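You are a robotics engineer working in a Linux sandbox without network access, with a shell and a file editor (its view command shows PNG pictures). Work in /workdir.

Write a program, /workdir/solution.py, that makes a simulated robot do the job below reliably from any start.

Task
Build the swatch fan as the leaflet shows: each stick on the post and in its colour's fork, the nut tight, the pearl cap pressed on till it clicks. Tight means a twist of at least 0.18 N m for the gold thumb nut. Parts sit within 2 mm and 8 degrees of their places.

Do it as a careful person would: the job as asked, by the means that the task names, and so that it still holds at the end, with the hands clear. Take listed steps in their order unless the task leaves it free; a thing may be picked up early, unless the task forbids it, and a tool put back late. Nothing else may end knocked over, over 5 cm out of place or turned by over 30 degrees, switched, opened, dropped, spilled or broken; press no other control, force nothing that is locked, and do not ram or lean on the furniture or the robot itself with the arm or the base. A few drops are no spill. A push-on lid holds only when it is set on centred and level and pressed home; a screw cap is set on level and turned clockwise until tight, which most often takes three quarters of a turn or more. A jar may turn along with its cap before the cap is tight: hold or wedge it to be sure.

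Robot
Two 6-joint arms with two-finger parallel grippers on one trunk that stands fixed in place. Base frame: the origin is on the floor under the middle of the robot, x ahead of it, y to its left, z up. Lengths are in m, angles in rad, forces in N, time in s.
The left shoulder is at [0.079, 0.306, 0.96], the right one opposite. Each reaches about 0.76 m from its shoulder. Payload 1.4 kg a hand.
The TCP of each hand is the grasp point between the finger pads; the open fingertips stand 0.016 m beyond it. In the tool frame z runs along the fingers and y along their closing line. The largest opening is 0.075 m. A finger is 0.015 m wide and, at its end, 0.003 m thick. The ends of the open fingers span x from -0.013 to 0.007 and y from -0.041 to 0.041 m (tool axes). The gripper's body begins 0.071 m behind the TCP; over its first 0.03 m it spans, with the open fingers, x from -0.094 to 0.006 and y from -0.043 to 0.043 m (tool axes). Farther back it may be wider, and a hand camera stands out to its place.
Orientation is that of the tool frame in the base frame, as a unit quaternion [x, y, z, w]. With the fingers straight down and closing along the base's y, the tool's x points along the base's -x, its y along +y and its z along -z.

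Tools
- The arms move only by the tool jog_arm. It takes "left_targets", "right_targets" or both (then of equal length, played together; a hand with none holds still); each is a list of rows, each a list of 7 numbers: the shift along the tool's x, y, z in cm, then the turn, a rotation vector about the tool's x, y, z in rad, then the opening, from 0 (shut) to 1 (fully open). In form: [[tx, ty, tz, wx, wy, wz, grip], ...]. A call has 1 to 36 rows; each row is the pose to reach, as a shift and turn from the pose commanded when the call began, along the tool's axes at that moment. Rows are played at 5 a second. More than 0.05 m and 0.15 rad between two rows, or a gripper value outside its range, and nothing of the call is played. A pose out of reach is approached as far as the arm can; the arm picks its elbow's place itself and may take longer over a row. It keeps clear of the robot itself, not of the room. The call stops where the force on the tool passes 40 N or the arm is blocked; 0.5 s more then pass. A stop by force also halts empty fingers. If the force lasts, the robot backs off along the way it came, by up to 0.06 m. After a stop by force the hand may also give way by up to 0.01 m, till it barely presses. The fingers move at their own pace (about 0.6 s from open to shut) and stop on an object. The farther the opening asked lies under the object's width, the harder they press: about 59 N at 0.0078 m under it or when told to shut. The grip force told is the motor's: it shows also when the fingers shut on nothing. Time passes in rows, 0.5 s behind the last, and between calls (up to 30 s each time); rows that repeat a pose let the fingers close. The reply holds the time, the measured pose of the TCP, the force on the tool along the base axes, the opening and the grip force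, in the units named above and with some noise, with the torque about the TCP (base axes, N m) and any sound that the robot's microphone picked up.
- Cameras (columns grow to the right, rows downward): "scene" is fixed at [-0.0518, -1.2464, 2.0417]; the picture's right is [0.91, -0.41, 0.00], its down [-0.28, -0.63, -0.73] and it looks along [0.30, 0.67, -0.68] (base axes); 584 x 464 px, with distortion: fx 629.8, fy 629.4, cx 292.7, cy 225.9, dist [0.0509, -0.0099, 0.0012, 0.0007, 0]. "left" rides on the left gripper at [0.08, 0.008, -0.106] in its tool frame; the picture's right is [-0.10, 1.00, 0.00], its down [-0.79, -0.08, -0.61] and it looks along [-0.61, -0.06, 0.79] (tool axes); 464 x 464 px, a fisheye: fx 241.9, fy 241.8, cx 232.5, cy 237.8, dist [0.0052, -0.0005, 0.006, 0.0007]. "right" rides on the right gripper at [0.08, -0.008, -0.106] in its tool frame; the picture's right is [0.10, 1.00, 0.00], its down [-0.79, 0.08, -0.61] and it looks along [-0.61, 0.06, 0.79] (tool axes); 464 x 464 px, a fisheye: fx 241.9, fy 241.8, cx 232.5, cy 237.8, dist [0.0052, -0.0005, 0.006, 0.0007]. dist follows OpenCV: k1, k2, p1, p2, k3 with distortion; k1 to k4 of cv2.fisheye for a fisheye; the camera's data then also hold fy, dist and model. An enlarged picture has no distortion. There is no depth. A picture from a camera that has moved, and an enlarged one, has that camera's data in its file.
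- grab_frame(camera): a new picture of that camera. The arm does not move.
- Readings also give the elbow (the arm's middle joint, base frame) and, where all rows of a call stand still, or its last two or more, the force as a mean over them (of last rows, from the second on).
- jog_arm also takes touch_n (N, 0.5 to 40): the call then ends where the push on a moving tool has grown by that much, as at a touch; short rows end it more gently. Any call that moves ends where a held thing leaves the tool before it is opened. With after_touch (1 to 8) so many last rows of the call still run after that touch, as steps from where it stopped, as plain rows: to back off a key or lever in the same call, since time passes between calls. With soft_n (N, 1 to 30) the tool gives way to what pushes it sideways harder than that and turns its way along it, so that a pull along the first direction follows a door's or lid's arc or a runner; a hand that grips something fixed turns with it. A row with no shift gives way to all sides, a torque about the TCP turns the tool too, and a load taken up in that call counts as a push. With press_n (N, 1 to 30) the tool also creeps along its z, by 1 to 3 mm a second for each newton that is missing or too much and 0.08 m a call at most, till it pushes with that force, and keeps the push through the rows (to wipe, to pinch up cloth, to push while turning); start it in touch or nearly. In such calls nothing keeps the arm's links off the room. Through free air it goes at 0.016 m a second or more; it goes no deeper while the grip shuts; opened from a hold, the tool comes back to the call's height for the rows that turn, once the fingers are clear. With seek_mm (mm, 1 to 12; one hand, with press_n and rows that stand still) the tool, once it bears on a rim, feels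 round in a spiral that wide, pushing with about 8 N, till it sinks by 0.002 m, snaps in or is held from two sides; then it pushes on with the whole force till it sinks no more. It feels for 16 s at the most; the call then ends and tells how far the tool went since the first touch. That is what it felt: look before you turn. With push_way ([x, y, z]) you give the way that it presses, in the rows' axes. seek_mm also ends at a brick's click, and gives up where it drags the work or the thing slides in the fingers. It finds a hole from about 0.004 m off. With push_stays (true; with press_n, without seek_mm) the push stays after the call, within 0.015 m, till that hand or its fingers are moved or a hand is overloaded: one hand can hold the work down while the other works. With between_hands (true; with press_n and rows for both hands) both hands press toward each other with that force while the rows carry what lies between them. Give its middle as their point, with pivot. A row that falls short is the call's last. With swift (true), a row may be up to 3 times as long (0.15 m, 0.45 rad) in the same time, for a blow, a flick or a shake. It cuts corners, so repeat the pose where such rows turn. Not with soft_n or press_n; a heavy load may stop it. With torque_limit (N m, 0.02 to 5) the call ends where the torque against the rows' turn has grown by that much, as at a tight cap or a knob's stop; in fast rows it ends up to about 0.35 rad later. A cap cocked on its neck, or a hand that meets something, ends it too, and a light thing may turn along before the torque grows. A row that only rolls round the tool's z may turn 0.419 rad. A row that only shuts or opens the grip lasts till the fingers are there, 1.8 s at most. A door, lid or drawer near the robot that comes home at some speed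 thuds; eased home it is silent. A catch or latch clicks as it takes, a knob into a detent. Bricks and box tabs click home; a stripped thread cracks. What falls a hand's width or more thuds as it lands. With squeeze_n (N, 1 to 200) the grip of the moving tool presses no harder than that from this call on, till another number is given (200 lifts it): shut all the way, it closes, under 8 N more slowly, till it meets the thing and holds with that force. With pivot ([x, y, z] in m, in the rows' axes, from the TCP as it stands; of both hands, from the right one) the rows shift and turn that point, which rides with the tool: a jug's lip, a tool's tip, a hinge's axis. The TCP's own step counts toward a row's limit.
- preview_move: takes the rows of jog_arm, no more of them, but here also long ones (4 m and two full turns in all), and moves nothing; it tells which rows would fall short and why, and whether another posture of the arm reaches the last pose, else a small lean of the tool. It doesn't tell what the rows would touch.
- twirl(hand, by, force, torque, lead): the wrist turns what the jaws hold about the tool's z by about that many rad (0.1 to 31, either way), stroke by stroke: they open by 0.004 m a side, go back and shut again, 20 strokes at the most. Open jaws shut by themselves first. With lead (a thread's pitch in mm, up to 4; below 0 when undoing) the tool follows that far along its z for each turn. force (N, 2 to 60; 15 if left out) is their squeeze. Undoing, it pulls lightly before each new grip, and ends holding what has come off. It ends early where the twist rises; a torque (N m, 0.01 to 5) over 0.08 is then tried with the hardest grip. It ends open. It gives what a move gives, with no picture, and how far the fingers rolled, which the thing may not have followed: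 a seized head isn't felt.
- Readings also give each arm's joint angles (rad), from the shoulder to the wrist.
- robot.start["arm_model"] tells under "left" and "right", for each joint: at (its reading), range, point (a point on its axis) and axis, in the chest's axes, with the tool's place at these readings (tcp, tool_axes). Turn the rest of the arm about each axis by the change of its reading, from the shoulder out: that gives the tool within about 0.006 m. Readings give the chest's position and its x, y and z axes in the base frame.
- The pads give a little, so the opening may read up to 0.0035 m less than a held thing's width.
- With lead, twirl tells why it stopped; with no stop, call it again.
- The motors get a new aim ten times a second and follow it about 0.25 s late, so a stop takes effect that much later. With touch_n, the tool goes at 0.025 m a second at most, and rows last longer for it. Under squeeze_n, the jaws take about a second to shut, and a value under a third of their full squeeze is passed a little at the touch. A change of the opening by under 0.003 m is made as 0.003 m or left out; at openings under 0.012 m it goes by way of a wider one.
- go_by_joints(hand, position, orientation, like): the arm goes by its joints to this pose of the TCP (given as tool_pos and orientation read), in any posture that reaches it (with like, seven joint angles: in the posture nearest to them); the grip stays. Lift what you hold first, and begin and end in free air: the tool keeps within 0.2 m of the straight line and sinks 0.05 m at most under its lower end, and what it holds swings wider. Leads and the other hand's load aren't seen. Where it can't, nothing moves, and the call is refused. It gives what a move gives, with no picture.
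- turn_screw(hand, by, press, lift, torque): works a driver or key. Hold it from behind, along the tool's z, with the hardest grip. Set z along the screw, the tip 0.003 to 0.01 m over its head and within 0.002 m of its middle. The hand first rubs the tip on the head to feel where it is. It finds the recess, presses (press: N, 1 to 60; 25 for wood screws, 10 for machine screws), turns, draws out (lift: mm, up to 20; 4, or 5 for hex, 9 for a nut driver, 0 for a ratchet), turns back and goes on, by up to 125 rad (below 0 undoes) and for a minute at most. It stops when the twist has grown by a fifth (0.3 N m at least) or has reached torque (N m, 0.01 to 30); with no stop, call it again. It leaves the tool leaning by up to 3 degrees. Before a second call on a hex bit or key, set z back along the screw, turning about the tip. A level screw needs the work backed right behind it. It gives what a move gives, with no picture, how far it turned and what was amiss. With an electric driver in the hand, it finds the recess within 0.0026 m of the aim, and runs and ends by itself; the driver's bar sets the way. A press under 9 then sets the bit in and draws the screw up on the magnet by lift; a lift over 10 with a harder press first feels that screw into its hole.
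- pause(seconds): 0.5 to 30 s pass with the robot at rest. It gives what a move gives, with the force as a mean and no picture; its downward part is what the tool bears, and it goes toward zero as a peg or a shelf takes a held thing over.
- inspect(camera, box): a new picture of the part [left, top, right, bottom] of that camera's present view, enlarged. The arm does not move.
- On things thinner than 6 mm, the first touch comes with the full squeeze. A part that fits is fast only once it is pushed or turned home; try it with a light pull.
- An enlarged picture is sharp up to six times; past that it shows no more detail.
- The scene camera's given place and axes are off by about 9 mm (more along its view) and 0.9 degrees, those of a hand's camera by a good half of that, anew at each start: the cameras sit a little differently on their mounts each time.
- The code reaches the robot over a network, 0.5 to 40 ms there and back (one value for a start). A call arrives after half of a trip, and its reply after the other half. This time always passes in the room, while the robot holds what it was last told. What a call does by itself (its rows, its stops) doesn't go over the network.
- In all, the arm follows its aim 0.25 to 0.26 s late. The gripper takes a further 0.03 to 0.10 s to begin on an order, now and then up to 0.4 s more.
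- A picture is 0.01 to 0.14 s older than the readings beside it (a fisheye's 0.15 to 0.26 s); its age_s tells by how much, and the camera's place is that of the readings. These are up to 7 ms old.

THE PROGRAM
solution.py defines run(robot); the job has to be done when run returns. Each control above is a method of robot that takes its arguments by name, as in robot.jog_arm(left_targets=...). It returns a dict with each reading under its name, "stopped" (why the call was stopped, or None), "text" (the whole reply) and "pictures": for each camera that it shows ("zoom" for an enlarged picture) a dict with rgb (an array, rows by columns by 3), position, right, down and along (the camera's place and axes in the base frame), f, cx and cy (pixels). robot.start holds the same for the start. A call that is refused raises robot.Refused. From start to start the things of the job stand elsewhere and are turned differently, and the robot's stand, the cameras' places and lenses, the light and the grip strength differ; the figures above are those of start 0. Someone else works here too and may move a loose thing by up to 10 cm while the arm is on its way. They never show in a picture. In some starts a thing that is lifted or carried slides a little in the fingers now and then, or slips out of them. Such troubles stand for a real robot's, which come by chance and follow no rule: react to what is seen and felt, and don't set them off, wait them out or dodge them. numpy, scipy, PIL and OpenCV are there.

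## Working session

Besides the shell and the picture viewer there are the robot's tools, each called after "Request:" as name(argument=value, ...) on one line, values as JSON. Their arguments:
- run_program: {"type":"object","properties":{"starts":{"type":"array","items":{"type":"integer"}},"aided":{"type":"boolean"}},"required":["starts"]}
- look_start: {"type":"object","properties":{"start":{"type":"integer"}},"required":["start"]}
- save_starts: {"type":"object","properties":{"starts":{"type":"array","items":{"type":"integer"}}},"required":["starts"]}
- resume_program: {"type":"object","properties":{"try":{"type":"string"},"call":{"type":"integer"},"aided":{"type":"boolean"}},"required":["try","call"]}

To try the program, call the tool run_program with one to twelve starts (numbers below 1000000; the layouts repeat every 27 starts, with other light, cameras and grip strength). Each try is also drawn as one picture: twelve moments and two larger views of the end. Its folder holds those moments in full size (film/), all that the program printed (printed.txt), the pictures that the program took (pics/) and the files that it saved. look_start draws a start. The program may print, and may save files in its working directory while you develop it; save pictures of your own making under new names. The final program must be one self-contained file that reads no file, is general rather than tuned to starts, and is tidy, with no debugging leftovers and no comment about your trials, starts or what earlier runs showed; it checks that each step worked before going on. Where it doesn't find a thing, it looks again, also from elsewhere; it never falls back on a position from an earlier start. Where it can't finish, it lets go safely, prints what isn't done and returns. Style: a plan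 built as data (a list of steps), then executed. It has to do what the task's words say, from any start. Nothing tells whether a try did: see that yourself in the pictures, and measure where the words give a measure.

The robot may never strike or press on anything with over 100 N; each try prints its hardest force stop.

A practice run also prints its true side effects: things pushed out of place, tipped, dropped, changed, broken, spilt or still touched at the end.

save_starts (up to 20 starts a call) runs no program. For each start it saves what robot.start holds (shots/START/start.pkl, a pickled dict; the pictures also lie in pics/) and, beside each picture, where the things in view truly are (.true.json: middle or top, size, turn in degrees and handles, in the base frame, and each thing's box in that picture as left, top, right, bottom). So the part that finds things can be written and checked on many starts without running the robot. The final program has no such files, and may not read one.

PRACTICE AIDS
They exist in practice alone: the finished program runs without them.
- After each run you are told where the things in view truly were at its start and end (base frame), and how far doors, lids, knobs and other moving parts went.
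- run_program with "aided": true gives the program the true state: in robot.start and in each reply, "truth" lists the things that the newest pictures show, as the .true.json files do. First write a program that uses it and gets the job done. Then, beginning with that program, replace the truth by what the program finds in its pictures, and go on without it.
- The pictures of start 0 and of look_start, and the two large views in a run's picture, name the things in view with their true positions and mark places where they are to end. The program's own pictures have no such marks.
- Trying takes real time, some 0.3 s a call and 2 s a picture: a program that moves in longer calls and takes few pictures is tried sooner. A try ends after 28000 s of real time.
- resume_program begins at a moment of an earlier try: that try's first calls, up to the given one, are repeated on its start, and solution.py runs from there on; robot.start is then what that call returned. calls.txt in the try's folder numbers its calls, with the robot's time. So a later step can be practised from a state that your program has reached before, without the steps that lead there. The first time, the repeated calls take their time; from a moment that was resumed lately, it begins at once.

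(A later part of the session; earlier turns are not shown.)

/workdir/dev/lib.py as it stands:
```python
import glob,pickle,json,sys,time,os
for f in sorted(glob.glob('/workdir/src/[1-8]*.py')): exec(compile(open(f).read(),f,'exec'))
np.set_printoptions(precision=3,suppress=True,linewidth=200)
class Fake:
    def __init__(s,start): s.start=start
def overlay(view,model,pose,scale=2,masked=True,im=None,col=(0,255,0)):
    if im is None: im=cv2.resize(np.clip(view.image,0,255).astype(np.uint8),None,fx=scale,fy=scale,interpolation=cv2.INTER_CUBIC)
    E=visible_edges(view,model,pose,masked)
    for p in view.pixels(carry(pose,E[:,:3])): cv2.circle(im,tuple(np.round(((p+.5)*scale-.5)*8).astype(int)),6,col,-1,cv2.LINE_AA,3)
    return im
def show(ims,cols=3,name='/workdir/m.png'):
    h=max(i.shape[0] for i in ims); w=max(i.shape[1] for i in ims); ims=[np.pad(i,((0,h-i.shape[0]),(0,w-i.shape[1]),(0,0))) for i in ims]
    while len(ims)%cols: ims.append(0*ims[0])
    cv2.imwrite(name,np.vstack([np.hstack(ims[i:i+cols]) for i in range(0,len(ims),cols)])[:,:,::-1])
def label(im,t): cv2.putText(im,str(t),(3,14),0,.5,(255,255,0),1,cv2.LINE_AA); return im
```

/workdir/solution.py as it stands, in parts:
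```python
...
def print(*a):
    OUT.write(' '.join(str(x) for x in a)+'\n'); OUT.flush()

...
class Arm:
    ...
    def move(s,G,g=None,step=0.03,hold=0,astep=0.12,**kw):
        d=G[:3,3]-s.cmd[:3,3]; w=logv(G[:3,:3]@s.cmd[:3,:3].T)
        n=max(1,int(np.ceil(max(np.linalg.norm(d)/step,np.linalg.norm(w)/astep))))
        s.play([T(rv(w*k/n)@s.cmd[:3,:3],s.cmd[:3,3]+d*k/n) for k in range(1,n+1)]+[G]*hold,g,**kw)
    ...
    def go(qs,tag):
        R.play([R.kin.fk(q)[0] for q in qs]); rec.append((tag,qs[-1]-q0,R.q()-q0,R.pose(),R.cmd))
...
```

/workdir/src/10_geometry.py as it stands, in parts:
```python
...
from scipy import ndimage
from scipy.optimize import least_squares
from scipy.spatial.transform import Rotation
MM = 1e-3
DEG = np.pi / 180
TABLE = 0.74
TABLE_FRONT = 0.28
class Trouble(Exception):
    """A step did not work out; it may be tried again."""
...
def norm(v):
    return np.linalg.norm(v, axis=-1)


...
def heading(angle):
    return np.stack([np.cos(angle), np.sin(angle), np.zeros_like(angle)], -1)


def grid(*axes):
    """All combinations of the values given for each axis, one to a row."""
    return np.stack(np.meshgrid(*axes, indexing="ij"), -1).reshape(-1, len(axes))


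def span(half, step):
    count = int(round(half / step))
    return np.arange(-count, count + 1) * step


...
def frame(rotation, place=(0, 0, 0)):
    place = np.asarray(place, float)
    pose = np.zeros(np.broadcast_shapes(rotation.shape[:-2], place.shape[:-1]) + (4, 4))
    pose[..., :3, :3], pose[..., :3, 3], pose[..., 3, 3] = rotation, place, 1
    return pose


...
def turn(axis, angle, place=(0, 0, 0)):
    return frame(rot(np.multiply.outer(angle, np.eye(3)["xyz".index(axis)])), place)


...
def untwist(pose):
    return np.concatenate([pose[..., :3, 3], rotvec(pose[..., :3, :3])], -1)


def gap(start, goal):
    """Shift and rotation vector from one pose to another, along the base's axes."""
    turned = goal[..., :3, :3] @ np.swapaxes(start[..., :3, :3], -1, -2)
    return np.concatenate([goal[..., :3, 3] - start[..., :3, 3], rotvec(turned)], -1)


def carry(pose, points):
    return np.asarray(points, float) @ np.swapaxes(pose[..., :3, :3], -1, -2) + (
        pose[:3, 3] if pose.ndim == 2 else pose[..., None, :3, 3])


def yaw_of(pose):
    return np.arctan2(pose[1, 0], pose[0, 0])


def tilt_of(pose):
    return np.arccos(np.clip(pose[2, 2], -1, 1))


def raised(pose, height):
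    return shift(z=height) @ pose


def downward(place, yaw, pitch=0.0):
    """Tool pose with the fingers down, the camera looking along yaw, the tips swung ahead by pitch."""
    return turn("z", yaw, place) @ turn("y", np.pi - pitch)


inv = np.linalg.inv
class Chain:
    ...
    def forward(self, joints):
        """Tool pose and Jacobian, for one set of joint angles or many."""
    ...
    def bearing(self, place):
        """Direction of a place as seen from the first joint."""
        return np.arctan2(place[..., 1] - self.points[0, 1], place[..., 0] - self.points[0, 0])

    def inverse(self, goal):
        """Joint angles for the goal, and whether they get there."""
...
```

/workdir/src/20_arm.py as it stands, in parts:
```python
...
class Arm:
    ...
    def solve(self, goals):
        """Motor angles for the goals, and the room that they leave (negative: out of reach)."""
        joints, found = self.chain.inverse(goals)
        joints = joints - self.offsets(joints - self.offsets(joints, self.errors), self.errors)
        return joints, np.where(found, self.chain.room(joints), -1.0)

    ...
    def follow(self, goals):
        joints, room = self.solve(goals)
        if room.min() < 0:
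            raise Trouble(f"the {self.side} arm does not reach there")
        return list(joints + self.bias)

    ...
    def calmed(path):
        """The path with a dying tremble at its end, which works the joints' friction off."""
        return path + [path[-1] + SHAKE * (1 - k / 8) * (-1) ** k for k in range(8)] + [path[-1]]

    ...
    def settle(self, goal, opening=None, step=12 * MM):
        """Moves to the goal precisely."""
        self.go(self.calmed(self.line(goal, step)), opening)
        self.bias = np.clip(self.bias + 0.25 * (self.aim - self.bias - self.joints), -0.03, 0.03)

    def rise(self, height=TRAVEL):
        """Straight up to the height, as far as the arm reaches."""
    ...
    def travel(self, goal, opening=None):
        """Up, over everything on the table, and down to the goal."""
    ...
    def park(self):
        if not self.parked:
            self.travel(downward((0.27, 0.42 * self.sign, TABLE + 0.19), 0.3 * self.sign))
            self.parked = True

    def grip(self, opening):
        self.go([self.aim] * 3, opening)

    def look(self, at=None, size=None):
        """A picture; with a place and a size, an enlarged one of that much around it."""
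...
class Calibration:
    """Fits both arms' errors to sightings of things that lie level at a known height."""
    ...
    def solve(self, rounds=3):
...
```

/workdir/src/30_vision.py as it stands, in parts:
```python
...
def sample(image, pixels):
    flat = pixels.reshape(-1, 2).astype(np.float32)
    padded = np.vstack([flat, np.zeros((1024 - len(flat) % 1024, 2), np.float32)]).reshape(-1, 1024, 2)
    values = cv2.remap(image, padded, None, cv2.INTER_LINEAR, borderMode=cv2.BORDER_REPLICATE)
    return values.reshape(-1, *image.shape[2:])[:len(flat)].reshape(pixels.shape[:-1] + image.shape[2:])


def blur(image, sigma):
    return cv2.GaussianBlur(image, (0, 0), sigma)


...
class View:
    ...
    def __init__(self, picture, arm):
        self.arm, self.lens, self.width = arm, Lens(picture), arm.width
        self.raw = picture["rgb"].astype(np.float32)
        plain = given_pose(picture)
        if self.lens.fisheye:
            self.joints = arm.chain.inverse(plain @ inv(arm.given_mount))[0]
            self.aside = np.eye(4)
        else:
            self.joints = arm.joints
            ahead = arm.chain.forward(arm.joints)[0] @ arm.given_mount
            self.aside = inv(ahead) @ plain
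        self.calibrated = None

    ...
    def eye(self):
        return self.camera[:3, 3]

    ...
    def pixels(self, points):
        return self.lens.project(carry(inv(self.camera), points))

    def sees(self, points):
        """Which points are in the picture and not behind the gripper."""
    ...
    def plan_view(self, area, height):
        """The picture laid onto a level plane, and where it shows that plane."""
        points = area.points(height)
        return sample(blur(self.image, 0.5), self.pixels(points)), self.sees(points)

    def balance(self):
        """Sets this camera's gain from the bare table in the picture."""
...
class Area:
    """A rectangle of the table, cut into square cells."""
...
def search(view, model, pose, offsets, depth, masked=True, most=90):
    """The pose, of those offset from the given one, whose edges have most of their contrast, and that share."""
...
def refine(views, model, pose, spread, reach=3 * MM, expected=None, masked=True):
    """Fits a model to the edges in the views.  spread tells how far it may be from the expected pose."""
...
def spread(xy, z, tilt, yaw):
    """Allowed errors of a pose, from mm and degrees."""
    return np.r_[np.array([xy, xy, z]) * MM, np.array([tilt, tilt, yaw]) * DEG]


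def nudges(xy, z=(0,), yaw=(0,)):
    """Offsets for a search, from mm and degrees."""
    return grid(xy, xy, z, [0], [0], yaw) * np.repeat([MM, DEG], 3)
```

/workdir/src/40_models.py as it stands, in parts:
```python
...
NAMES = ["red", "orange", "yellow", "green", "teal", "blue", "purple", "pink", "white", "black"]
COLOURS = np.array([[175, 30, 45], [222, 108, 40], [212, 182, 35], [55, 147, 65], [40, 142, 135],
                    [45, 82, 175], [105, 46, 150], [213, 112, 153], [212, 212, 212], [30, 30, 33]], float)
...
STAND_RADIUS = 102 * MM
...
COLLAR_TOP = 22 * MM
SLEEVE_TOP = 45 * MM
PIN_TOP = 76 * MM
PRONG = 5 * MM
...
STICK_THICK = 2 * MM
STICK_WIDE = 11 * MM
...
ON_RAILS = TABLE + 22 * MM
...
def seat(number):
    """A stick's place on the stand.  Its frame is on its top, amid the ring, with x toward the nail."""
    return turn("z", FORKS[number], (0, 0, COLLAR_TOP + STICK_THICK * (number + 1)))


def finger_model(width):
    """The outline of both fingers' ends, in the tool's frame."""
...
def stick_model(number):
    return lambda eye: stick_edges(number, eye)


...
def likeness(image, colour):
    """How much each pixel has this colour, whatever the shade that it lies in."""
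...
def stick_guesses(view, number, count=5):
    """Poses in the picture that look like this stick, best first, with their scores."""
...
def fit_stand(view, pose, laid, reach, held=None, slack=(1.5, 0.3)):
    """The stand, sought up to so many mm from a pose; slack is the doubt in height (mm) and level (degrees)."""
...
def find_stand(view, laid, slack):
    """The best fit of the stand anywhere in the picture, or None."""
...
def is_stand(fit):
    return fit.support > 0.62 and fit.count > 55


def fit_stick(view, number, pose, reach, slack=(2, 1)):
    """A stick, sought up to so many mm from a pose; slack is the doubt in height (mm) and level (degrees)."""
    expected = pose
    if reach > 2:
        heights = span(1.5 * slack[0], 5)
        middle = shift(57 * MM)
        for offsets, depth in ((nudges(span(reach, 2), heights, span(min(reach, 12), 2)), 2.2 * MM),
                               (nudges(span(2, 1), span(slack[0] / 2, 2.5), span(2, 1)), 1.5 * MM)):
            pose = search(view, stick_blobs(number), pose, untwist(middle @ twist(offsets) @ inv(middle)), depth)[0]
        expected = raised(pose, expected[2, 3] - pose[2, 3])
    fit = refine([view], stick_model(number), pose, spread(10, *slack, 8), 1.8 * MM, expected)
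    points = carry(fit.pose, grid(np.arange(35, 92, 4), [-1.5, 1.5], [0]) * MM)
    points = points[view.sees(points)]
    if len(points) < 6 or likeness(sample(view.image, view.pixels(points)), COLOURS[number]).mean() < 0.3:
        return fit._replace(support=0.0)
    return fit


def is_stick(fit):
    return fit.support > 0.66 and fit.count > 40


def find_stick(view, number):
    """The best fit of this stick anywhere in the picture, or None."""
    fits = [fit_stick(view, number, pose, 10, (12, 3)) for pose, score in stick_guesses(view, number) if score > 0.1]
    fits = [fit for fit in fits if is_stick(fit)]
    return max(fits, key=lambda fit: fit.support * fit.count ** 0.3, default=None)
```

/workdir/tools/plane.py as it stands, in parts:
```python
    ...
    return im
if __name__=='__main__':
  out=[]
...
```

```bash
cd /workdir/src && python3 - <<'E'
s=open('30_vision.py').read()
s=s.replace('''            self.joints = arm.joints
            ahead = arm.chain.forward(arm.joints)[0] @ arm.given_mount
            self.aside = inv(ahead) @ plain
''','''            ahead = frame((arm.chain.forward(arm.joints)[0] @ arm.given_mount)[:3, :3], plain[:3, 3])
            self.joints = arm.chain.inverse(ahead @ inv(arm.given_mount))[0]
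            self.aside = inv(ahead) @ plain
''')
open('30_vision.py','w').write(s)
s=open('40_models.py').read()
a=s.index('    fit = refine([view], stick_model(number), pose, spread(10, *slack, 8)')
s=s[:a]+'''    fit = refine([view], stick_model(number), pose, spread(10, *slack, 8), 1.8 * MM, expected)
    return fit if looks_like_stick(view, number, fit.pose) else fit._replace(support=0.0)


def looks_like_stick(view, number, pose):
    """Whether the stripe has its colour and the ring is paler than what is in it and around it."""
    def colours(points):
        points = carry(pose, points)
        return sample(view.image, view.pixels(points[view.sees(points)]))

    stripe = colours(grid(np.arange(35, 92, 4), [-1.5, 1.5], [0]) * MM)
    hole, ring, around = (colours(radius * MM * heading(np.arange(60, 301, 20) * DEG)) for radius in (4, 8, 12.5))
    if min(len(stripe), len(hole), len(ring), len(around)) < 6:
        return False
    hole, ring, around = (np.median(part.min(-1)) for part in (hole, ring, around))
    return likeness(stripe, COLOURS[number]).mean() > 0.3 and ring > 1.05 * hole


def is_stick(fit):
    return fit.support > 0.66 and fit.count > 40


def find_stick(views, number):
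    """This stick anywhere in the pictures: the view and the fit, or None."""
    guesses = [(score, view, pose) for view in views for pose, score in stick_guesses(view, number) if score > 0.1]
    found = []
    for score, view, pose in sorted(guesses, key=lambda guess: -guess[0]):
        fit = fit_stick(view, number, pose, 10, (12, 3))
        if is_stick(fit) and (NAMES[number] != "white" or fit.support > 0.84):
            found.append((view, fit))
            if fit.support > 0.84 and fit.count > 70:
                return view, fit
    return max(found, key=lambda pair: pair[1].support * pair[1].count ** 0.3, default=None)


def clutter(views, stand):
    """The points of the table, but for the stand, on which something lies."""
    area = Area((TABLE_FRONT + 0.015, 0.75), (-0.45, 0.45), 3 * MM)
    points = area.points(TABLE + 4 * MM)
    seen, bare = np.zeros(points.shape[:2], bool), np.zeros(points.shape[:2], bool)
    for view in views:
        image, shown = view.plan_view(area, TABLE + 4 * MM)
        for height, radius in ((0, 0.112), (0.025, 0.108), (0.047, 0.108), (0.065, 0.015), (0.08, 0.015)):
            crossing = points + (view.eye - points) * height / (view.eye[2] - TABLE)
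            shown &= norm(crossing[..., :2] - stand[:2, 3]) > radius
        light = blur(np.log(image + 12), 0.8)
        tinted = norm(light - light.mean(-1, keepdims=True)) > 0.13
        rough = np.abs(light.mean(-1) - blur(light.mean(-1), 3)) > 0.085
        shown = ndimage.binary_erosion(shown, iterations=2)
        seen |= shown
        bare |= shown & ~ndimage.binary_dilation(tinted | rough)
    return points[ndimage.binary_erosion(seen & ~bare)][:, :2]
'''
s=s.replace("    hole, ring, around = (colours(radius * MM * heading(np.arange(60, 301, 20) * DEG)) for radius in (4, 8, 12.5))\n    if min(len(stripe), len(hole), len(ring), len(around)) < 6:\n        return False\n    hole, ring, around = (np.median(part.min(-1)) for part in (hole, ring, around))\n    return likeness(stripe, COLOURS[number]).mean() > 0.3 and ring > 1.05 * hole",
"    return len(stripe) >= 6 and likeness(stripe, COLOURS[number]).mean() > 0.3")
s=s.replace('Whether the stripe has its colour and the ring is paler than what is in it and around it.','Whether the stripe has its colour.')
open('40_models.py','w').write(s)
E
cat > 60_job.py <<'E'


# ---------------------------------------------------------------- the job

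PITCHES = np.arange(12, 37, 4) * DEG


def stick_grip(pitch):
    """The tool's pose on a stick, in the stick's frame."""
    height = TIP * np.cos(pitch) + 7 * MM * np.sin(pitch) - 5.8 * MM
    return downward(np.stack([61 * MM - height * np.tan(pitch), 0 * height, height], -1), 0 * pitch, pitch)


def watching(arm, target, yaw, pitch, distance):
    """The tool pose from which the camera has the target in clear view, ahead of the fingers."""
    pose = downward(target, yaw, pitch)
    sight = arm.mount[:3, 3] + np.multiply.outer(distance, [-0.2, 0, 0.98])
    return pose @ frame(np.eye(3), -sight)


class Job:
    def __init__(self, robot):
        self.robot = robot
        self.arms = [Arm(robot, "left"), Arm(robot, "right")]
        self.calibration = Calibration(self.arms)
        self.stand = None
        self.stand_key = 0
        self.laid = 0
        self.sticks = {}
        self.surveys = []
        self.obstacles = np.zeros((0, 2))

    def use(self, arm):
        """Gets the other arm out of this one's way."""
        for other in self.arms:
            if other is not arm:
                other.park()
        return arm

    # ------------------------------------------------------------ looking

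    def survey(self, arm, number=0):
        """A picture from high over the table; each number looks from elsewhere."""
        x, y, yaw, pitch = ((0.42, 0.24, -8, 20), (0.42, 0.1, -30, 20), (0.36, 0.36, 10, 12),
                            (0.47, 0.25, 0, 32), (0.33, 0.12, -20, 5))[number]
        if abs(y) < 0.2:
            self.use(arm)
        arm.travel(downward((x, y * arm.sign, TABLE + 0.205), yaw * DEG * arm.sign, pitch * DEG), FULL_OPENING)
        return arm.look()

    def learn_hands(self):
        """Finds out where each camera sits on its hand, from the fingertips."""
        for arm in self.arms:
            best = None
            for yaw, pitch in ((20, 0), (-25, -5), (50, 5), (0, 15)):
                arm.travel(downward((0.3, 0.38 * arm.sign, TABLE + 0.19), yaw * DEG * arm.sign, pitch * DEG),
                           FULL_OPENING)
                view = arm.look(carry(arm.pose, (7 * MM, 0, 6 * MM)), 0.125)
                model = finger_model(view.width)
                pose = search(view, model, view.tool, nudges(span(14, 1.4), span(14, 1.4)), 1.2 * MM, False)[0]
                fit = refine([view], model, pose, spread(5, 5, 0.5, 0.5), 2 * MM, view.tool, False)
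                note('fingers', arm.side, fit.support, untwist(inv(view.tool) @ fit.pose) * [1e3, 1e3, 1e3, 57, 57, 57])
                if best is None or fit.support > best[1].support:
                    best = view, fit
                if fit.support > 0.93:
                    break
            view, fit = best
            if fit.support < 0.7:
                raise Trouble(f"the {arm.side} camera does not show the fingertips")
            arm.mount = inv(fit.pose) @ view.camera @ inv(view.aside)
            doubt = inv(fit.information + np.diag(spread(5, 5, 0.5, 0.5) ** -2)) + np.diag(spread(0.3, 0.3, 0, 0) ** 2)
            arm.mount_weight = np.linalg.cholesky(inv(doubt)).T
            self.surveys.append(self.survey(arm))
            self.surveys[-1].balance()

    def seek_stand(self, slack, views=()):
        """Looks for the stand all over the table."""
        def pictures():
            yield from views
            for number in (1, 0, 3, 4, 2):
                for arm in self.arms:
                    yield self.survey(arm, number)

        for view in pictures():
            fit = find_stand(view, self.laid, slack)
            if fit:
                self.stand_key += 1
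                self.saw_stand(view, fit)
                return
        raise Trouble("the stand is nowhere to be seen")

    def saw_stand(self, view, fit, steady=False):
        """Takes in a sighting of the stand; unless it is known to be steady, it may have moved."""
        key = ("stand", self.stand_key)
        if not steady:
            self.stand_key += 1
            key = ("stand", self.stand_key)
        self.calibration.add(view, fit, key, TABLE)
        self.stand = fit.pose

    def look_at_stand(self, arm):
        """Finds the stand afresh."""
        middle = self.stand[:3, 3]
        tries = grid(span(60, 20), [0, 10, 20, 30, 40], [0.23, 0.27, 0.31])
        poses = watching(arm, middle, arm.chain.bearing(middle) + tries[:, 0] * DEG, tries[:, 1] * DEG, tries[:, 2])
        fine = (arm.room(poses) > 0.05) & (poses[:, 2, 3] > TRAVEL)
        if fine.any():
            self.use(arm).travel(poses[fine][(gap(arm.pose, poses[fine]) ** 2 @ [30, 30, 100, 1, 1, 1]).argmin()])
        view = arm.look()
        fit = fit_stand(view, self.stand, self.laid, 14)
        if is_stand(fit):
            self.saw_stand(view, fit)
        else:
            self.seek_stand((4, 1), [view])

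    def calibrate(self):
        """Shows each arm the stand from several postures."""
        self.seek_stand((15, 3), self.surveys)
        for arm in self.arms:
            self.use(arm)
            middle = np.r_[self.stand[:2, 3], TABLE]
            tries = grid(span(100, 20), [-10, 0, 10, 20, 30, 40], [0.24, 0.28, 0.33])
            poses = watching(arm, middle, arm.chain.bearing(middle) + tries[:, 0] * DEG, tries[:, 1] * DEG, tries[:, 2])
            joints, room = arm.solve(poses)
            backs = carry(poses, [(-0.1, 0, -0.08)])[:, 0]
            fine = np.flatnonzero((room > 0.15) & (poses[:, 2, 3] > TRAVEL + 25 * MM) & (backs[:, 0] < middle[0] + 0.07))
            if not len(fine):
                raise Trouble(f"the {arm.side} arm cannot get a view of the stand")
            chosen = [fine[norm(joints[fine] - arm.joints).argmin()]]
            while len(chosen) < 7:
                chosen.append(fine[norm((joints[fine, None] - joints[chosen]) * [2, 2, 2, 2, 2, 1]).min(1).argmax()])
            for done, index in enumerate(chosen[:1] + sorted(chosen[1:])):
                arm.travel(poses[index])
                view = arm.look()
                expected = self.calibration.places[("stand", self.stand_key)]
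                fit = fit_stand(view, expected, 0, 12, slack=(8, 2)) if done > 1 else None
                if not fit or not is_stand(fit):
                    fit = find_stand(view, 0, (15, 3))
                if fit:
                    off = untwist(inv(expected) @ fit.pose)
                    note('cal', arm.side, round(fit.support, 2), fit.count, off * [1e3, 1e3, 1e3, 57, 57, 57])
                    self.saw_stand(view, fit, norm(off[:2]) < (12 if done > 1 else 45) * MM and abs(off[5]) < 9 * DEG)
                    self.calibration.solve()
        self.stand = self.calibration.places[("stand", self.stand_key)]
        note('errors', [np.degrees(a.errors[:6]).round(1) for a in self.arms], [a.errors[6:10] for a in self.arms], self.stand[:3, 3])

    def find_sticks(self):
        """Notes where the sticks lie, and what else is in the stand's way."""
        for number in range(10):
            found = find_stick(self.surveys, number)
            if found:
                self.saw_stick(number, *found)
        self.calibration.solve()
        for number in self.sticks:
            self.sticks[number] = self.calibration.places.get(("stick", number), self.sticks[number])
        self.obstacles = clutter(self.surveys, self.stand)
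        note('sticks', {k: (carry(p, [.057, 0, 0]).round(4).tolist(), round(yaw_of(p) / DEG)) for k, p in self.sticks.items()})

    def saw_stick(self, number, view, fit):
        self.sticks[number] = fit.pose
        if abs(fit.pose[2, 3] - ON_RAILS) < 9 * MM and tilt_of(fit.pose) < 4 * DEG:
            key = ("stick", number)
            known = self.calibration.places.get(key)
            if known is not None and norm(gap(known, fit.pose)[:2]) > 5 * MM:
                key = ("stick", number, len(self.calibration.sightings))
            self.calibration.add(view, fit, key, ON_RAILS)

    def seek_stick(self, number, views=()):
        """Looks for a stick all over the table."""
        def pictures():
            yield from views
            last = self.sticks.get(number)
            for survey in range(5):
                for arm in self.arms if last is None or last[1, 3] > 0 else self.arms[::-1]:
                    yield self.survey(self.use(arm), survey)

        for view in pictures():
            found = find_stick([view], number)
            if found:
                self.sticks[number] = found[1].pose
                return
        raise Trouble(f"the {NAMES[number]} stick is nowhere to be seen")

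    # ------------------------------------------------------------ the stand

    def free_place(self, arms):
        """The place, near to these arms, to which the stand can slide without touching anything."""
        now = self.stand[:2, 3]
        places = grid(np.arange(TABLE_FRONT + 0.11, 0.56, 0.006), span(0.18, 0.006))
        things = np.vstack([self.obstacles, [[9, 9]]])
        clear = cKDTree(things).query(now + np.linspace(0.2, 1, 9)[:, None, None] * (places - now))[0]
        cost = np.max([norm(places - arm.chain.points[0, :2]) for arm in arms], 0) + 0.1 * norm(places - now)
        cost += 3 * np.maximum(STAND_RADIUS + 28 * MM - clear[-1], 0)
        cost += 10 * np.maximum(STAND_RADIUS + 12 * MM - clear.min(0), 0)
        return places[cost.argmin()]

    def stick_options(self, number):
        """The arms and pitches with which this stick can be picked up, and the room that they leave."""
        options = []
        for arm in self.arms:
            grips = self.sticks[number] @ stick_grip(PITCHES)
            room = np.minimum(arm.room(grips), arm.room(raised(grips, 55 * MM)) + 0.03)
            options += [(arm, pitch, left) for pitch, left in zip(PITCHES, room) if left > 0.04]
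        return options

    @staticmethod
    def laying_room(arm, number, grip, stands):
        grips = stands @ seat(number) @ grip
        return np.minimum(arm.room(grips), arm.room(raised(grips, (68 - 2 * number) * MM)) + 0.03)

    def best_option(self, number, stands):
        """For each pose of the stand: the merit of the best way to lay this stick, and that way."""
        options = self.stick_options(number)
        if not options:
            raise Trouble(f"the {NAMES[number]} stick is out of reach")
        merits = np.array([np.minimum(self.laying_room(arm, number, stick_grip(pitch), stands), 0.3)
                           + min(room, 0.15) - 0.15 - 0.15 * (pitch - PITCHES[0]) for arm, pitch, room in options])
        return merits.max(0), [options[i][:2] for i in merits.argmax(0)]

    def face_stand(self, numbers):
        """Slides and turns the stand so that the arms reach the forks of these sticks."""
        numbers = [number for number in numbers if number >= self.laid]
        for number in numbers:
            if number not in self.sticks:
                self.seek_stick(number)
        place = self.free_place(self.arms)
        if norm(place - self.stand[:2, 3]) < 20 * MM:
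            place = self.stand[:2, 3]
        turns = span(175, 7) * DEG
        stands = turn("z", yaw_of(self.stand) + turns, (*place, TABLE))
        merits = np.minimum.accumulate([self.best_option(number, stands)[0] for number in numbers])
        merit = next((row for row in merits[::-1] if row.max() > 0.03), merits[0])
        merit = ndimage.minimum_filter1d(merit, 3, mode="wrap") + merit - 0.02 * np.abs(turns)
        note('face', place, round(yaw_of(stands[merit.argmax()]) / DEG), merits[:, merit.argmax()])
        self.move_stand(stands[merit.argmax()])

    def move_stand(self, goal):
        """Takes the stand by its post and slides it to the goal."""
        for _ in range(7):
            way = gap(self.stand, goal)
            note('stand off', way[:2] * 1e3, round(way[5] / DEG))
            if norm(way[:2]) < 12 * MM and abs(way[5]) < 6 * DEG:
                return
            height = TABLE + COLLAR_TOP + STICK_THICK * self.laid + 5 * MM
            tries = grid(span(110, 10) * DEG, np.arange(0, 36, 7) * DEG, np.linspace(0, 1, 7))
            best = None
            for arm in self.arms:
                yaw, pitch, part = arm.chain.bearing(self.stand[:3, 3]) + tries[:, 0], tries[:, 1], tries[:, 2]
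                lift = np.outer(TIP * np.cos(pitch) + 7 * MM * np.sin(pitch), [0, 0, 1])
                ends = [downward(np.r_[self.stand[:2, 3] + t * way[:2], height] + lift, yaw + t * part * way[5], pitch)
                        for t in (0, 0.5, 1)]
                room = np.min([arm.room(pose) for pose in ends + [raised(ends[i], 65 * MM) for i in (0, 2)]], 0)
                roll = arm.solve(ends[2])[0][:, 5] - arm.solve(ends[0])[0][:, 5]
                merit = part * abs(way[5]) + np.minimum(room, 0.2) - 0.3 * pitch
                merit[(room < 0.04) | (np.abs(roll) > part * abs(way[5]) + 1)] = -np.inf
                if best is None or merit.max() > best[0]:
                    best = merit.max(), arm, ends[0][merit.argmax()], ends[2][merit.argmax()], part[merit.argmax()]
            merit, arm, start, end, part = best
            if not np.isfinite(merit):
                raise Trouble("the stand is out of reach")
            self.use(arm).travel(raised(start, 65 * MM), 50 * MM)
            view = arm.look()
            fit = fit_stand(view, self.stand, self.laid, 12)
            if not is_stand(fit) or norm(gap(self.stand, fit.pose)[:2]) > 12 * MM:
                self.look_at_stand(arm)
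                continue
            start[:3, 3] += gap(self.stand, fit.pose)[:3]
            self.saw_stand(view, fit)
            arm.settle(start)
            arm.grip(0)
            if arm.width > 2 * MM:
                count = int(max(norm(way[:2]) / 0.012, part * abs(way[5]) / 0.1)) + 1
                parts = np.arange(1, count + 1) / count
                places = start[:3, 3] + np.outer(parts, end[:3, 3] - start[:3, 3]) + (0, 0, 3 * MM)
                path = arm.follow(turn("z", parts * part * way[5], places) @ frame(start[:3, :3]))
                arm.go(arm.calmed(path))
                self.stand = turn("z", yaw_of(self.stand) + part * way[5], (*arm.pose[:2, 3], TABLE))
            arm.grip(45 * MM)
            self.look_at_stand(arm)
        raise Trouble("the stand does not go where it should")

    # ------------------------------------------------------------ the sticks

    def pick_stick(self, number):
        """Picks the stick up; returns the arm that holds it and its pose in the hand."""
        if number not in self.sticks:
            self.seek_stick(number)
        for _ in range(5):
            merit, option = self.best_option(number, self.stand[None])
            if merit[0] < 0:
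                self.face_stand(range(number, 5 if number < 5 else 10))
                continue
            (arm, pitch), known = option[0], self.sticks[number]
            self.use(arm).travel(raised(known @ stick_grip(pitch), 45 * MM), 32 * MM)
            view = arm.look()
            fit = fit_stick(view, number, known, 8, (3, 1))
            note('hover', number, arm.side, round(pitch / DEG), round(fit.support, 2), untwist(inv(known) @ fit.pose) * [1e3, 1e3, 1e3, 57, 57, 57])
            if not is_stick(fit):
                self.seek_stick(number, [view])
                continue
            self.saw_stick(number, view, fit)
            arm.settle(fit.pose @ stick_grip(pitch))
            for _ in range(3):
                view = arm.look()
                fit = fit_stick(view, number, fit.pose, 3, (1, 0.5))
                off = untwist(inv(fit.pose) @ view.tool @ inv(stick_grip(pitch)))
                off[:3] = carry(inv(fit.pose), view.tool[:3, 3]) - stick_grip(pitch)[:3, 3]
                note('  at grip', round(fit.support, 2), off * [1e3, 1e3, 1e3, 57, 57, 57])
                if not is_stick(fit) or (np.abs(off[:3]) < np.array([2.5, 2, 1.2]) * MM).all():
                    break
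                arm.settle(fit.pose @ stick_grip(pitch))
            if not is_stick(fit):
                arm.rise()
                continue
            arm.grip(0)
            held = inv(view.tool) @ fit.pose
            note('  width', arm.width)
            if abs(arm.width - STICK_WIDE + MM) < 3 * MM:
                arm.move(raised(arm.aimed, 15 * MM), step=6 * MM)
                return arm, held
            arm.grip(32 * MM)
            arm.rise()
        raise Trouble(f"the {NAMES[number]} stick could not be picked up")

    def see_both(self, arm, number, held, reach):
        """One picture of the held stick and the stand.  Returns the stick's pose in the hand and on the stand."""
        if arm.width < 6 * MM:
            raise Trouble(f"the {NAMES[number]} stick slipped out of the fingers")
        view = arm.look()
        stick = fit_stick(view, number, view.tool @ held, min(reach, 6), (1.5, 1.5))
        if not is_stick(stick):
            stick = fit_stick(view, number, view.tool @ held, 16, (6, 8))
        stand = fit_stand(view, self.stand, self.laid, reach, stick.pose)
        if not is_stand(stand):
            stand = fit_stand(view, self.stand, self.laid, 14, stick.pose)
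        note('    see', round(stick.support, 2), round(stand.support, 2), stand.count, 'hand', untwist(inv(view.tool @ held) @ stick.pose) * [1e3, 1e3, 1e3, 57, 57, 57], 'stand', untwist(inv(self.stand) @ stand.pose) * [1e3, 1e3, 1e3, 57, 57, 57])
        if not is_stick(stick):
            raise Trouble(f"the {NAMES[number]} stick is not seen in the hand")
        if not is_stand(stand):
            raise Trouble("the stand is not where it was")
        self.stand = stand.pose
        return inv(view.tool) @ stick.pose, inv(stand.pose @ seat(number)) @ stick.pose

    def lay_stick(self, number):
        arm, held = self.pick_stick(number)
        under = COLLAR_TOP + STICK_THICK * number

        def tool(height):
            return self.stand @ raised(seat(number), height) @ inv(held)

        arm.travel(tool(PIN_TOP + 14 * MM - under))
        held, _ = self.see_both(arm, number, held, 8)
        stages = [(PIN_TOP + 4 * MM - under, 1.8 * MM), (max(SLEEVE_TOP - under, PRONG) + 3 * MM, 0.8 * MM)]
        if stages[-1][0] > PRONG + 6 * MM:
            stages.append((PRONG + 2.5 * MM, 0.9 * MM))
        stages.append((-1.5 * MM, 1.5 * MM))
        for height, tolerance in stages:
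            for _ in range(3):
                arm.settle(tool(height), step=6 * MM)
                held, lying = self.see_both(arm, number, held, 0)
                ring, fork = carry(lying, [(0, 0, 0), (91 * MM, 0, 0)]) - [(0, 0, max(height, 0)), (91 * MM, 0, max(height, 0))]
                note('  stage', round(height * 1e3, 1), 'ring', ring * 1e3, 'fork', fork * 1e3, 'F', arm.reply[arm.side + '_ft_force'])
                if norm(ring[:2]) < tolerance and abs(fork[1]) < tolerance and max(ring[2], fork[2]) < 2.5 * MM:
                    break
        arm.move(tool(0.5 * MM), 17 * MM)
        arm.move(raised(arm.aimed, 20 * MM), step=8 * MM)
        view = arm.look()
        stick = fit_stick(view, number, self.stand @ seat(number), 3, (1.5, 1.5))
        stand = fit_stand(view, self.stand, self.laid, 0, stick.pose)
        note('laid', number, round(stick.support, 2), round(stand.support, 2), carry(inv(stand.pose @ seat(number)) @ stick.pose, [(0, 0, 0), (91 * MM, 0, 0)]).ravel() * 1e3, 't', arm.reply['time'])
        self.saw_stand(view, stand)
        self.calibration.solve(2)
        self.laid += 1


def run(robot):
    job = Job(robot)
    plan = [
        ("find the fingertips", job.learn_hands),
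        ("calibrate the arms", job.calibrate),
        ("find the sticks", job.find_sticks),
        ("bring the stand within reach", job.face_stand, range(5)),
        *[(f"lay the {NAMES[number]} stick", job.lay_stick, number) for number in range(5)],
        ("turn the stand", job.face_stand, range(5, 10)),
        *[(f"lay the {NAMES[number]} stick", job.lay_stick, number) for number in range(5, 10)],
    ]
    for name, step, *arguments in plan:
        step(*arguments)
    for arm in job.arms:
        arm.park()
E
sed -i 's/from scipy.optimize import least_squares/from scipy.spatial import cKDTree/' 10_geometry.py
cat > 90_dev.py <<'E'


# ---- dev tail
import pickle, traceback, builtins, time as _time
np.set_printoptions(precision=2, suppress=True, linewidth=220)
_OUT = open('out.txt', 'w'); _LOG = []
def note(*a):
    n = sum(1 for e in _LOG if 'pictures' in e[2] and e[2]['pictures'])
    _OUT.write(f'[{len(_LOG) - 1}/{n - 1}] ' + ' '.join(('%.4g' % x if isinstance(x, float) else str(x)) for x in a) + '\n'); _OUT.flush()
class _Rec:
    def __init__(s, robot): s._r = robot; s.start = robot.start; s.Refused = robot.Refused; _LOG.append(('start', {}, robot.start))
    def __getattr__(s, name):
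        def call(**kw):
            try: r = getattr(s._r, name)(**kw)
            except s.Refused as e:
                note('REFUSED', name, e); _LOG.append((name, kw, {'refused': str(e)})); raise
            _LOG.append((name, kw, r))
            x = [l for l in r.get('text', '').split('\n') if not l.startswith(('left_', 'right_', 'chest', 'time:')) and 'joints allow' not in l and l.strip()]
            if name not in ('grab_frame', 'inspect') and (x or r.get('stopped')): note('   >>', name, r.get('stopped') or '', ' | '.join(x)[:400])
            return r
        return call
_run = run
def run(robot):
    try: _run(_Rec(robot))
    except Exception:
        note(traceback.format_exc()); print(traceback.format_exc()[-300:])
    finally: pickle.dump(_LOG, open('log.pkl', 'wb'))
E
cat > ../tools/build.sh <<'E'
#!/bin/bash
cd /workdir
if [ "$1" = final ]; then cat src/[1-8]*.py | grep -v '^ *note(' > solution.py; else cat src/[1-9]*.py > solution.py; fi
python3 -m py_compile solution.py && wc -l solution.py
E
chmod +x ../tools/build.sh; ../tools/build.sh; echo 'def note(*a): print(*a)' >> ../dev/lib.py
```

```text
1344 solution.py
```

Request:
run_program(starts=[6,1])

```text
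start 6: the program ran to its end; ended at 198 s after 107 calls; force stops 0; side effects: none; picture: runs/012_start6/film.png
truly, at the start (base frame, m): swatch fan stand middle [0.412, -0.019, 0.778], turned -104.0 degrees; red swatch stick middle [0.442, 0.196, 0.762], turned -91.0 degrees; orange swatch stick middle [0.469, -0.268, 0.762], turned -92.0 degrees; yellow swatch stick middle [0.443, 0.276, 0.762], turned -91.0 degrees; green swatch stick middle [0.47, -0.228, 0.762], turned -92.0 degrees; teal swatch stick middle [0.442, 0.156, 0.762], turned -91.0 degrees; blue swatch stick middle [0.466, -0.347, 0.762], turned -92.0 degrees; purple swatch stick middle [0.444, 0.316, 0.762], turned -91.0 degrees; pink swatch stick middle [0.467, -0.307, 0.762], turned -92.0 degrees; white swatch stick middle [0.471, -0.188, 0.762], turned -92.0 degrees; black swatch stick middle [0.443, 0.236, 0.762], turned -91.0 degrees; hub cover middle [0.376, -0.204, 0.752], turned -92.0 degrees; gold thumb nut middle [0.374, -0.264, 0.754], turned -92.0 degrees; pearl cap middle [0.372, -0.324, 0.757], turned -92.0 degrees; stick board middle [0.451, 0.236, 0.75], turned -91.0 degrees; black powder jar middle [0.546, -0.54, 0.761], turned -90.0 degrees
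truly, at the end (base frame, m): swatch fan stand middle [0.413, -0.019, 0.778], turned -104.0 degrees; red swatch stick middle [0.438, 0.032, 0.766], turned -27.0 degrees; orange swatch stick middle [0.469, -0.268, 0.762], turned -92.0 degrees; yellow swatch stick middle [0.443, 0.276, 0.762], turned -91.0 degrees; green swatch stick middle [0.47, -0.228, 0.762], turned -92.0 degrees; teal swatch stick middle [0.442, 0.156, 0.762], turned -91.0 degrees; blue swatch stick middle [0.466, -0.347, 0.762], turned -92.0 degrees; purple swatch stick middle [0.444, 0.316, 0.762], turned -91.0 degrees; pink swatch stick middle [0.467, -0.307, 0.762], turned -92.0 degrees; white swatch stick middle [0.471, -0.188, 0.762], turned -92.0 degrees; black swatch stick middle [0.443, 0.236, 0.762], turned -91.0 degrees; hub cover middle [0.376, -0.204, 0.752], turned -92.0 degrees; gold thumb nut middle [0.374, -0.264, 0.754], turned -92.0 degrees; pearl cap middle [0.372, -0.324, 0.757], turned -92.0 degrees; nut and stick board middle [0.452, -0.267, 0.75], turned -92.0 degrees; black powder jar middle [0.546, -0.54, 0.761], turned -90.0 degrees
le "solution.py", line 1272, in lay_stick
    arm, held = self.pick_stick(number)
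                ~~~~~~~~~~~~~~~^^^^^^^^
  File "solution.py", line 1250, in pick_stick
    raise Trouble(f"the {NAMES[number]} stick could not be picked up")
<run_path>.Trouble: the orange stick could not be picked up

start 1: the program ran to its end; ended at 200 s after 102 calls; force stops 0; side effects: none; picture: runs/012_start1/film.png
truly, at the start (base frame, m): swatch fan stand middle [0.538, -0.029, 0.778], turned -98.0 degrees; red swatch stick middle [0.534, 0.17, 0.762], turned -88.0 degrees; orange swatch stick middle [0.571, -0.312, 0.762], turned -111.0 degrees; yellow swatch stick middle [0.531, 0.25, 0.762], turned -88.0 degrees; green swatch stick middle [0.585, -0.275, 0.762], turned -111.0 degrees; teal swatch stick middle [0.536, 0.13, 0.762], turned -88.0 degrees; blue swatch stick middle [0.543, -0.387, 0.762], turned -111.0 degrees; purple swatch stick middle [0.529, 0.29, 0.762], turned -88.0 degrees; pink swatch stick middle [0.557, -0.349, 0.762], turned -111.0 degrees; white swatch stick middle [0.599, -0.237, 0.762], turned -111.0 degrees; black swatch stick middle [0.533, 0.21, 0.762], turned -88.0 degrees; hub cover middle [0.62, -0.193, 0.744], turned 75.0 degrees; gold thumb nut middle [0.48, -0.264, 0.754], turned 14.0 degrees; pearl cap middle [0.438, -0.352, 0.757], turned 173.0 degrees; stick board middle [0.541, 0.21, 0.75], turned -88.0 degrees; black powder jar middle [0.596, -0.54, 0.761], turned -90.0 degrees
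truly, at the end (base frame, m): swatch fan stand middle [0.4, -0.009, 0.778], turned -136.0 degrees; red swatch stick middle [0.534, 0.17, 0.762], turned -88.0 degrees; orange swatch stick middle [0.571, -0.312, 0.762], turned -111.0 degrees; yellow swatch stick middle [0.531, 0.25, 0.762], turned -88.0 degrees; green swatch stick middle [0.585, -0.275, 0.762], turned -111.0 degrees; teal swatch stick middle [0.536, 0.13, 0.762], turned -88.0 degrees; blue swatch stick middle [0.543, -0.387, 0.762], turned -111.0 degrees; purple swatch stick middle [0.529, 0.29, 0.762], turned -88.0 degrees; pink swatch stick middle [0.557, -0.349, 0.762], turned -111.0 degrees; white swatch stick middle [0.599, -0.237, 0.762], turned -111.0 degrees; black swatch stick middle [0.533, 0.21, 0.762], turned -88.0 degrees; hub cover middle [0.62, -0.193, 0.744], turned 75.0 degrees; gold thumb nut middle [0.48, -0.264, 0.754], turned 14.0 degrees; pearl cap middle [0.438, -0.352, 0.757], turned 173.0 degrees; stick board middle [0.541, 0.21, 0.75], turned -88.0 degrees; nut and stick board middle [0.555, -0.306, 0.75], turned -111.0 degrees
truly, parts that move: door lever turns from 0 (shut) to 40 (open) degrees: -0 at the start, -0 to -0 on the way, -0 at the end

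  File "solution.py", line 1162, in face_stand
    self.move_stand(stands[merit.argmax()])
    ~~~~~~~~~~~~~~~^^^^^^^^^^^^^^^^^^^^^^^^
  File "solution.py", line 1207, in move_stand
    raise Trouble("the stand does not go where it should")
<run_path>.Trouble: the stand does not go where it should
```

```bash
cd /workdir && wc -l src/*; cut -c1-200 runs/012_start6/out.txt | head -70; echo; cut -c1-200 runs/012_start1/out.txt | sed -n 17,45p
```

```text
  164 src/10_geometry.py
  220 src/20_arm.py
  271 src/30_vision.py
  272 src/40_models.py
  390 src/60_job.py
   27 src/90_dev.py
 1344 total
[2/1] fingers left 1 [ 0.65 -0.4   1.41  0.1  -0.25 -0.13]
[6/3] fingers right 0.9773 [-0.79  5.23 -3.01  0.05 -0.21 -0.25]
[21/9] cal left 0.96 202 [11.4   7.87 11.75  3.32 -2.56  1.42]
[23/10] cal left 0.93 219 [ 3.91 -1.43  2.25 -0.78 -0.83  0.09]
[25/11] cal left 0.96 210 [ 0.04  2.24  1.77  0.03 -0.31  0.13]
[27/12] cal left 0.9 204 [0.29 0.72 1.2  0.08 0.01 0.23]
[29/13] cal left 0.88 196 [ 1.96  0.87  2.71 -0.04 -0.35 -0.33]
[32/14] cal right 0.95 187 [-3.12 14.41  1.45  0.09 -0.06 -2.17]
[34/15] cal right 0.91 209 [-3.58 -1.83  4.66 -0.05  1.06  0.42]
[36/16] cal right 0.9 198 [-1.47 -0.67  2.95 -0.18  0.21 -0.76]
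[38/17] cal right 0.94 207 [ 0.18  1.33  0.69 -0.12  0.36  0.09]
[40/18] cal right 0.96 175 [ 0.01 -0.42 -3.42  0.11  0.41 -0.09]
[42/19] cal right 0.95 168 [-0.29 -1.97 -2.32 -0.21  0.57 -0.06]
[44/20] cal right 0.98 239 [-2.99  0.9   2.83 -0.43  0.92  0.41]
[44/20] errors [array([-0.6,  0.6,  0.4,  2.5,  2.6,  0.5]), array([ 0.1, -0.3,  0.6, -0.6, -1.8, -2.3])] [array([ 0.01, -0.02, -0.03, -0.03]), array([-0.  ,  0.04, -0.1 ,  0.04])] [ 0.41 -0.01  0.74]
[44/20] sticks {0: ([0.4345, 0.2058, 0.7534], 0), 1: ([0.4715, -0.2624, 0.753], 0), 2: ([0.4312, 0.2886, 0.762], 1), 3: ([0.4724, -0.2215, 0.752], -1), 4: ([0.4344, 0.1651, 0.7535], 0), 5: ([0.4666, -
[44/20] face [ 0.41 -0.01] -131 [0.3  0.28 0.28 0.28 0.28]
[44/20] stand off [0. 0.] -28
[54/22] stand off [0.51 2.91] -6
[56/23] hover 0 left 12 0.94 [-1.4   1.43  3.72  0.01 -0.3   0.45]
[58/24]   at grip 0.88 [-0.12  1.62 -2.45  0.08 -0.38  0.11]
[60/25]   at grip 0.92 [ 0.2   0.7  -0.58  0.15 -0.13  0.03]
[61/25]   width 0.0099
[65/26]     see 0.92 0.73 132 hand [-0.51  0.34  1.08 -0.05  0.48  0.09] stand [-1.46 -4.57 -2.56 -0.39  0.1  -0.09]
[67/27]     see 0.93 0.77 139 hand [-0.2   0.    0.62  0.    0.29  0.04] stand [-0.43 -0.01  0.51  0.03  0.02  0.1 ]
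[67/27]   stage 58 ring [-1.08  1.41 -1.17] fork [-1.08  1.17 -1.67] F [0.1, 0.5, 0.7]
[69/28]     see 0.96 0.7 124 hand [-0.19  0.02  0.7   0.2   0.29 -0.  ] stand [-0.07 -0.09 -0.31 -0.03 -0.02  0.02]
[69/28]   stage 26 ring [-1.4   0.19  2.18] fork [-1.4   0.01  1.38] F [0.1, 0.2, -0.4]
[71/29]     see 0.91 0.69 121 hand [-0.12  0.03  0.37  0.3   0.14 -0.  ] stand [ 0.69 -0.16  0.35 -0.09 -0.   -0.08]
[71/29]   stage 26 ring [-0.36  1.03 -0.41] fork [-0.36  1.06 -0.91] F [-0.6, 1.0, -0.2]
[73/30]     see 0.92 0.74 128 hand [-0.04 -0.03  0.01  0.2   0.02 -0.01] stand [-0.56  0.15 -0.17  0.03 -0.01 -0.02]
[73/30]   stage 26 ring [-0.34 -0.16  1.5 ] fork [-0.34 -0.29  1.39] F [0.6, -0.2, -0.4]
[75/31]     see 0.84 0.69 118 hand [-0.1   0.04  0.27  0.22  0.09  0.01] stand [-0.34  0.45  0.25  0.01 -0.01  0.04]
[75/31]   stage 7.5 ring [ 0.12  0.24 -0.51] fork [ 0.12  0.28 -0.72] F [-0.5, -0.6, -0.2]
[77/32]     see 0.8 0.71 119 hand [ 0.02 -0.03 -0.13  0.2  -0.07  0.06] stand [ 0.69  0.05 -0.17 -0.02  0.04  0.01]
[77/32]   stage -1.5 ring [ 0.06 -0.4   1.73] fork [ 0.06 -0.59  1.5 ] F [1.1, 0.1, 1.3]
[80/33] laid 0 0.89 0.72 [ 0.02  0.25 -0.78 90.99 -0.12  1.44] t 160.2
[84/34] hover 1 right 20 1 [-3.13  1.7   3.55 -0.15  0.27 -0.71]
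[86/35]   at grip 0 [-0.94 -0.23 -0.3   0.07 -0.08  0.17]
[89/36] hover 1 right 20 0.98 [ 0.17 -0.07  0.09 -0.17  0.16 -0.  ]
[91/37]   at grip 0 [-0.61 -0.73 -0.29 -0.07  0.09  0.07]
[94/38] hover 1 right 20 0.99 [ 0.18 -0.34  0.41 -0.17  0.1   0.03]
[96/39]   at grip 0 [-0.32 -0.42 -0.8   0.24  0.01  0.16]
[99/40] hover 1 right 20 0.98 [-0.42  0.03  0.56 -0.15  0.07  0.06]
[101/41]   at grip 0 [-0.86 -0.43 -0.53  0.09 -0.18  0.19]
[104/42] hover 1 right 20 0.99 [-0.19  0.08  0.24 -0.13  0.16 -0.  ]
[106/43]   at grip 0 [-0.83 -0.1  -0.88 -0.07  0.05  0.17]
[107/43] Traceback (most recent call last):
  File "solution.py", line 1341, in run
    try: _run(_Rec(robot))
         ~~~~^^^^^^^^^^^^^
  File "solution.py", line 1315, in run
    step(*arguments)
    ~~~~^^^^^^^^^^^^
  File "solution.py", line 1272, in lay_stick
    arm, held = self.pick_stick(number)
                ~~~~~~~~~~~~~~~^^^^^^^^
  File "solution.py", line 1250, in pick_stick
    raise Trouble(f"the {NAMES[number]} stick could not be picked up")
<run_path>.Trouble: the orange stick could not be picked up


[38/18] sticks {0: ([0.5335, 0.1549, 0.762], -1), 1: ([0.5498, -0.3278, 0.762], -21), 2: ([0.5332, 0.238, 0.762], 2), 3: ([0.5649, -0.2908, 0.762], -21), 4: ([0.5334, 0.1147, 0.762], -2), 5: ([0.5184,
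[38/18] face [ 0.39 -0.01] -135 [0.3  0.29 0.29 0.29 0.29]
[38/18] stand off [-138.22   36.63] -35
[47/20] stand off [-26.94  11.41] -13
[57/22] stand off [-1.05 15.59] 3
[66/24] stand off [-1.64 15.89] 3
[75/26] stand off [-0.97 15.54] 3
[84/28] stand off [-0.85 15.17] 3
[93/30] stand off [-1.01 14.93] 3
[102/32] Traceback (most recent call last):
  File "solution.py", line 1341, in run
    try: _run(_Rec(robot))
         ~~~~^^^^^^^^^^^^^
  File "solution.py", line 1315, in run
    step(*arguments)
    ~~~~^^^^^^^^^^^^
  File "solution.py", line 1162, in face_stand
    self.move_stand(stands[merit.argmax()])
    ~~~~~~~~~~~~~~~^^^^^^^^^^^^^^^^^^^^^^^^
  File "solution.py", line 1207, in move_stand
    raise Trouble("the stand does not go where it should")
<run_path>.Trouble: the stand does not go where it should
```

```bash
cd /workdir && cat > tools/pics.py <<'E'
import sys,pickle,numpy as np,cv2
# pics.py RUN COLS SCALE n n n ... [box=l,t,r,b]
L=pickle.load(open(f'/workdir/runs/{sys.argv[1]}/log.pkl','rb')); P=[e for e in L if e[2].get('pictures')]
cols=int(sys.argv[2]); sc=float(sys.argv[3]); box=None; ims=[]
for a in sys.argv[4:]:
    if a.startswith('box='): box=[int(v) for v in a[4:].split(',')]; continue
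    im=list(P[int(a)][2]['pictures'].values())[0]['rgb']
    if box: im=im[box[1]:box[3],box[0]:box[2]]
    im=cv2.resize(im,None,fx=sc,fy=sc,interpolation=cv2.INTER_CUBIC if sc>1 else cv2.INTER_AREA); cv2.putText(im,a,(3,14),0,.5,(255,255,0)); ims.append(im)
h=max(i.shape[0] for i in ims); w=max(i.shape[1] for i in ims); ims=[np.pad(i,((0,h-i.shape[0]),(0,w-i.shape[1]),(0,0))) for i in ims]
while len(ims)%cols: ims.append(0*ims[0])
cv2.imwrite('/workdir/m.png',np.vstack([np.hstack(ims[i:i+cols]) for i in range(0,len(ims),cols)])[:,:,::-1])
E
cat >> dev/lib.py <<'E'
class Done(BaseException): pass
class Replay:
    """Answers calls from a recorded run, in order; raises Done at the given call or where the calls differ."""
    class Refused(Exception): pass
    def __init__(s,run,until=10**9):
        s.log=pickle.load(open(f'/workdir/runs/{run}/log.pkl','rb')); s.start=s.log[0][2]; s.i=0; s.until=until
    def __getattr__(s,name):
        def call(**kw):
            s.i+=1
            if s.i>s.until or s.i>=len(s.log) or s.log[s.i][0]!=name: raise Done(f'{s.i} {name}')
            if 'refused' in s.log[s.i][2]: raise s.Refused(s.log[s.i][2]['refused'])
            return s.log[s.i][2]
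        return call
def replay(name,until=10**9,quiet=True,own=True):
    """Runs the run's own solution.py on its log; returns its namespace and the frames' locals at the stop."""
    src=open(f'/workdir/runs/{name}/solution.py').read().split('# ---- dev tail')[0]; ns={'note':(lambda *a:None) if quiet else print,'__name__':'sol'}
    if own: exec(compile(src,'sol','exec'),ns)
    else: ns=globals(); ns['note']=(lambda *a:None) if quiet else print
    try: ns['run'](Replay(name,until))
    except BaseException as e:
        tb=e.__traceback__; loc={}
        if not isinstance(e,Done): import traceback; traceback.print_exc()
        while tb: loc[tb.tb_frame.f_code.co_name]=dict(tb.tb_frame.f_locals); tb=tb.tb_next
        return ns,loc
    return ns,{}
E
python3 tools/pics.py 012_start6 3 1 25 26 30 32 33 35
```

```text
(no output)
```

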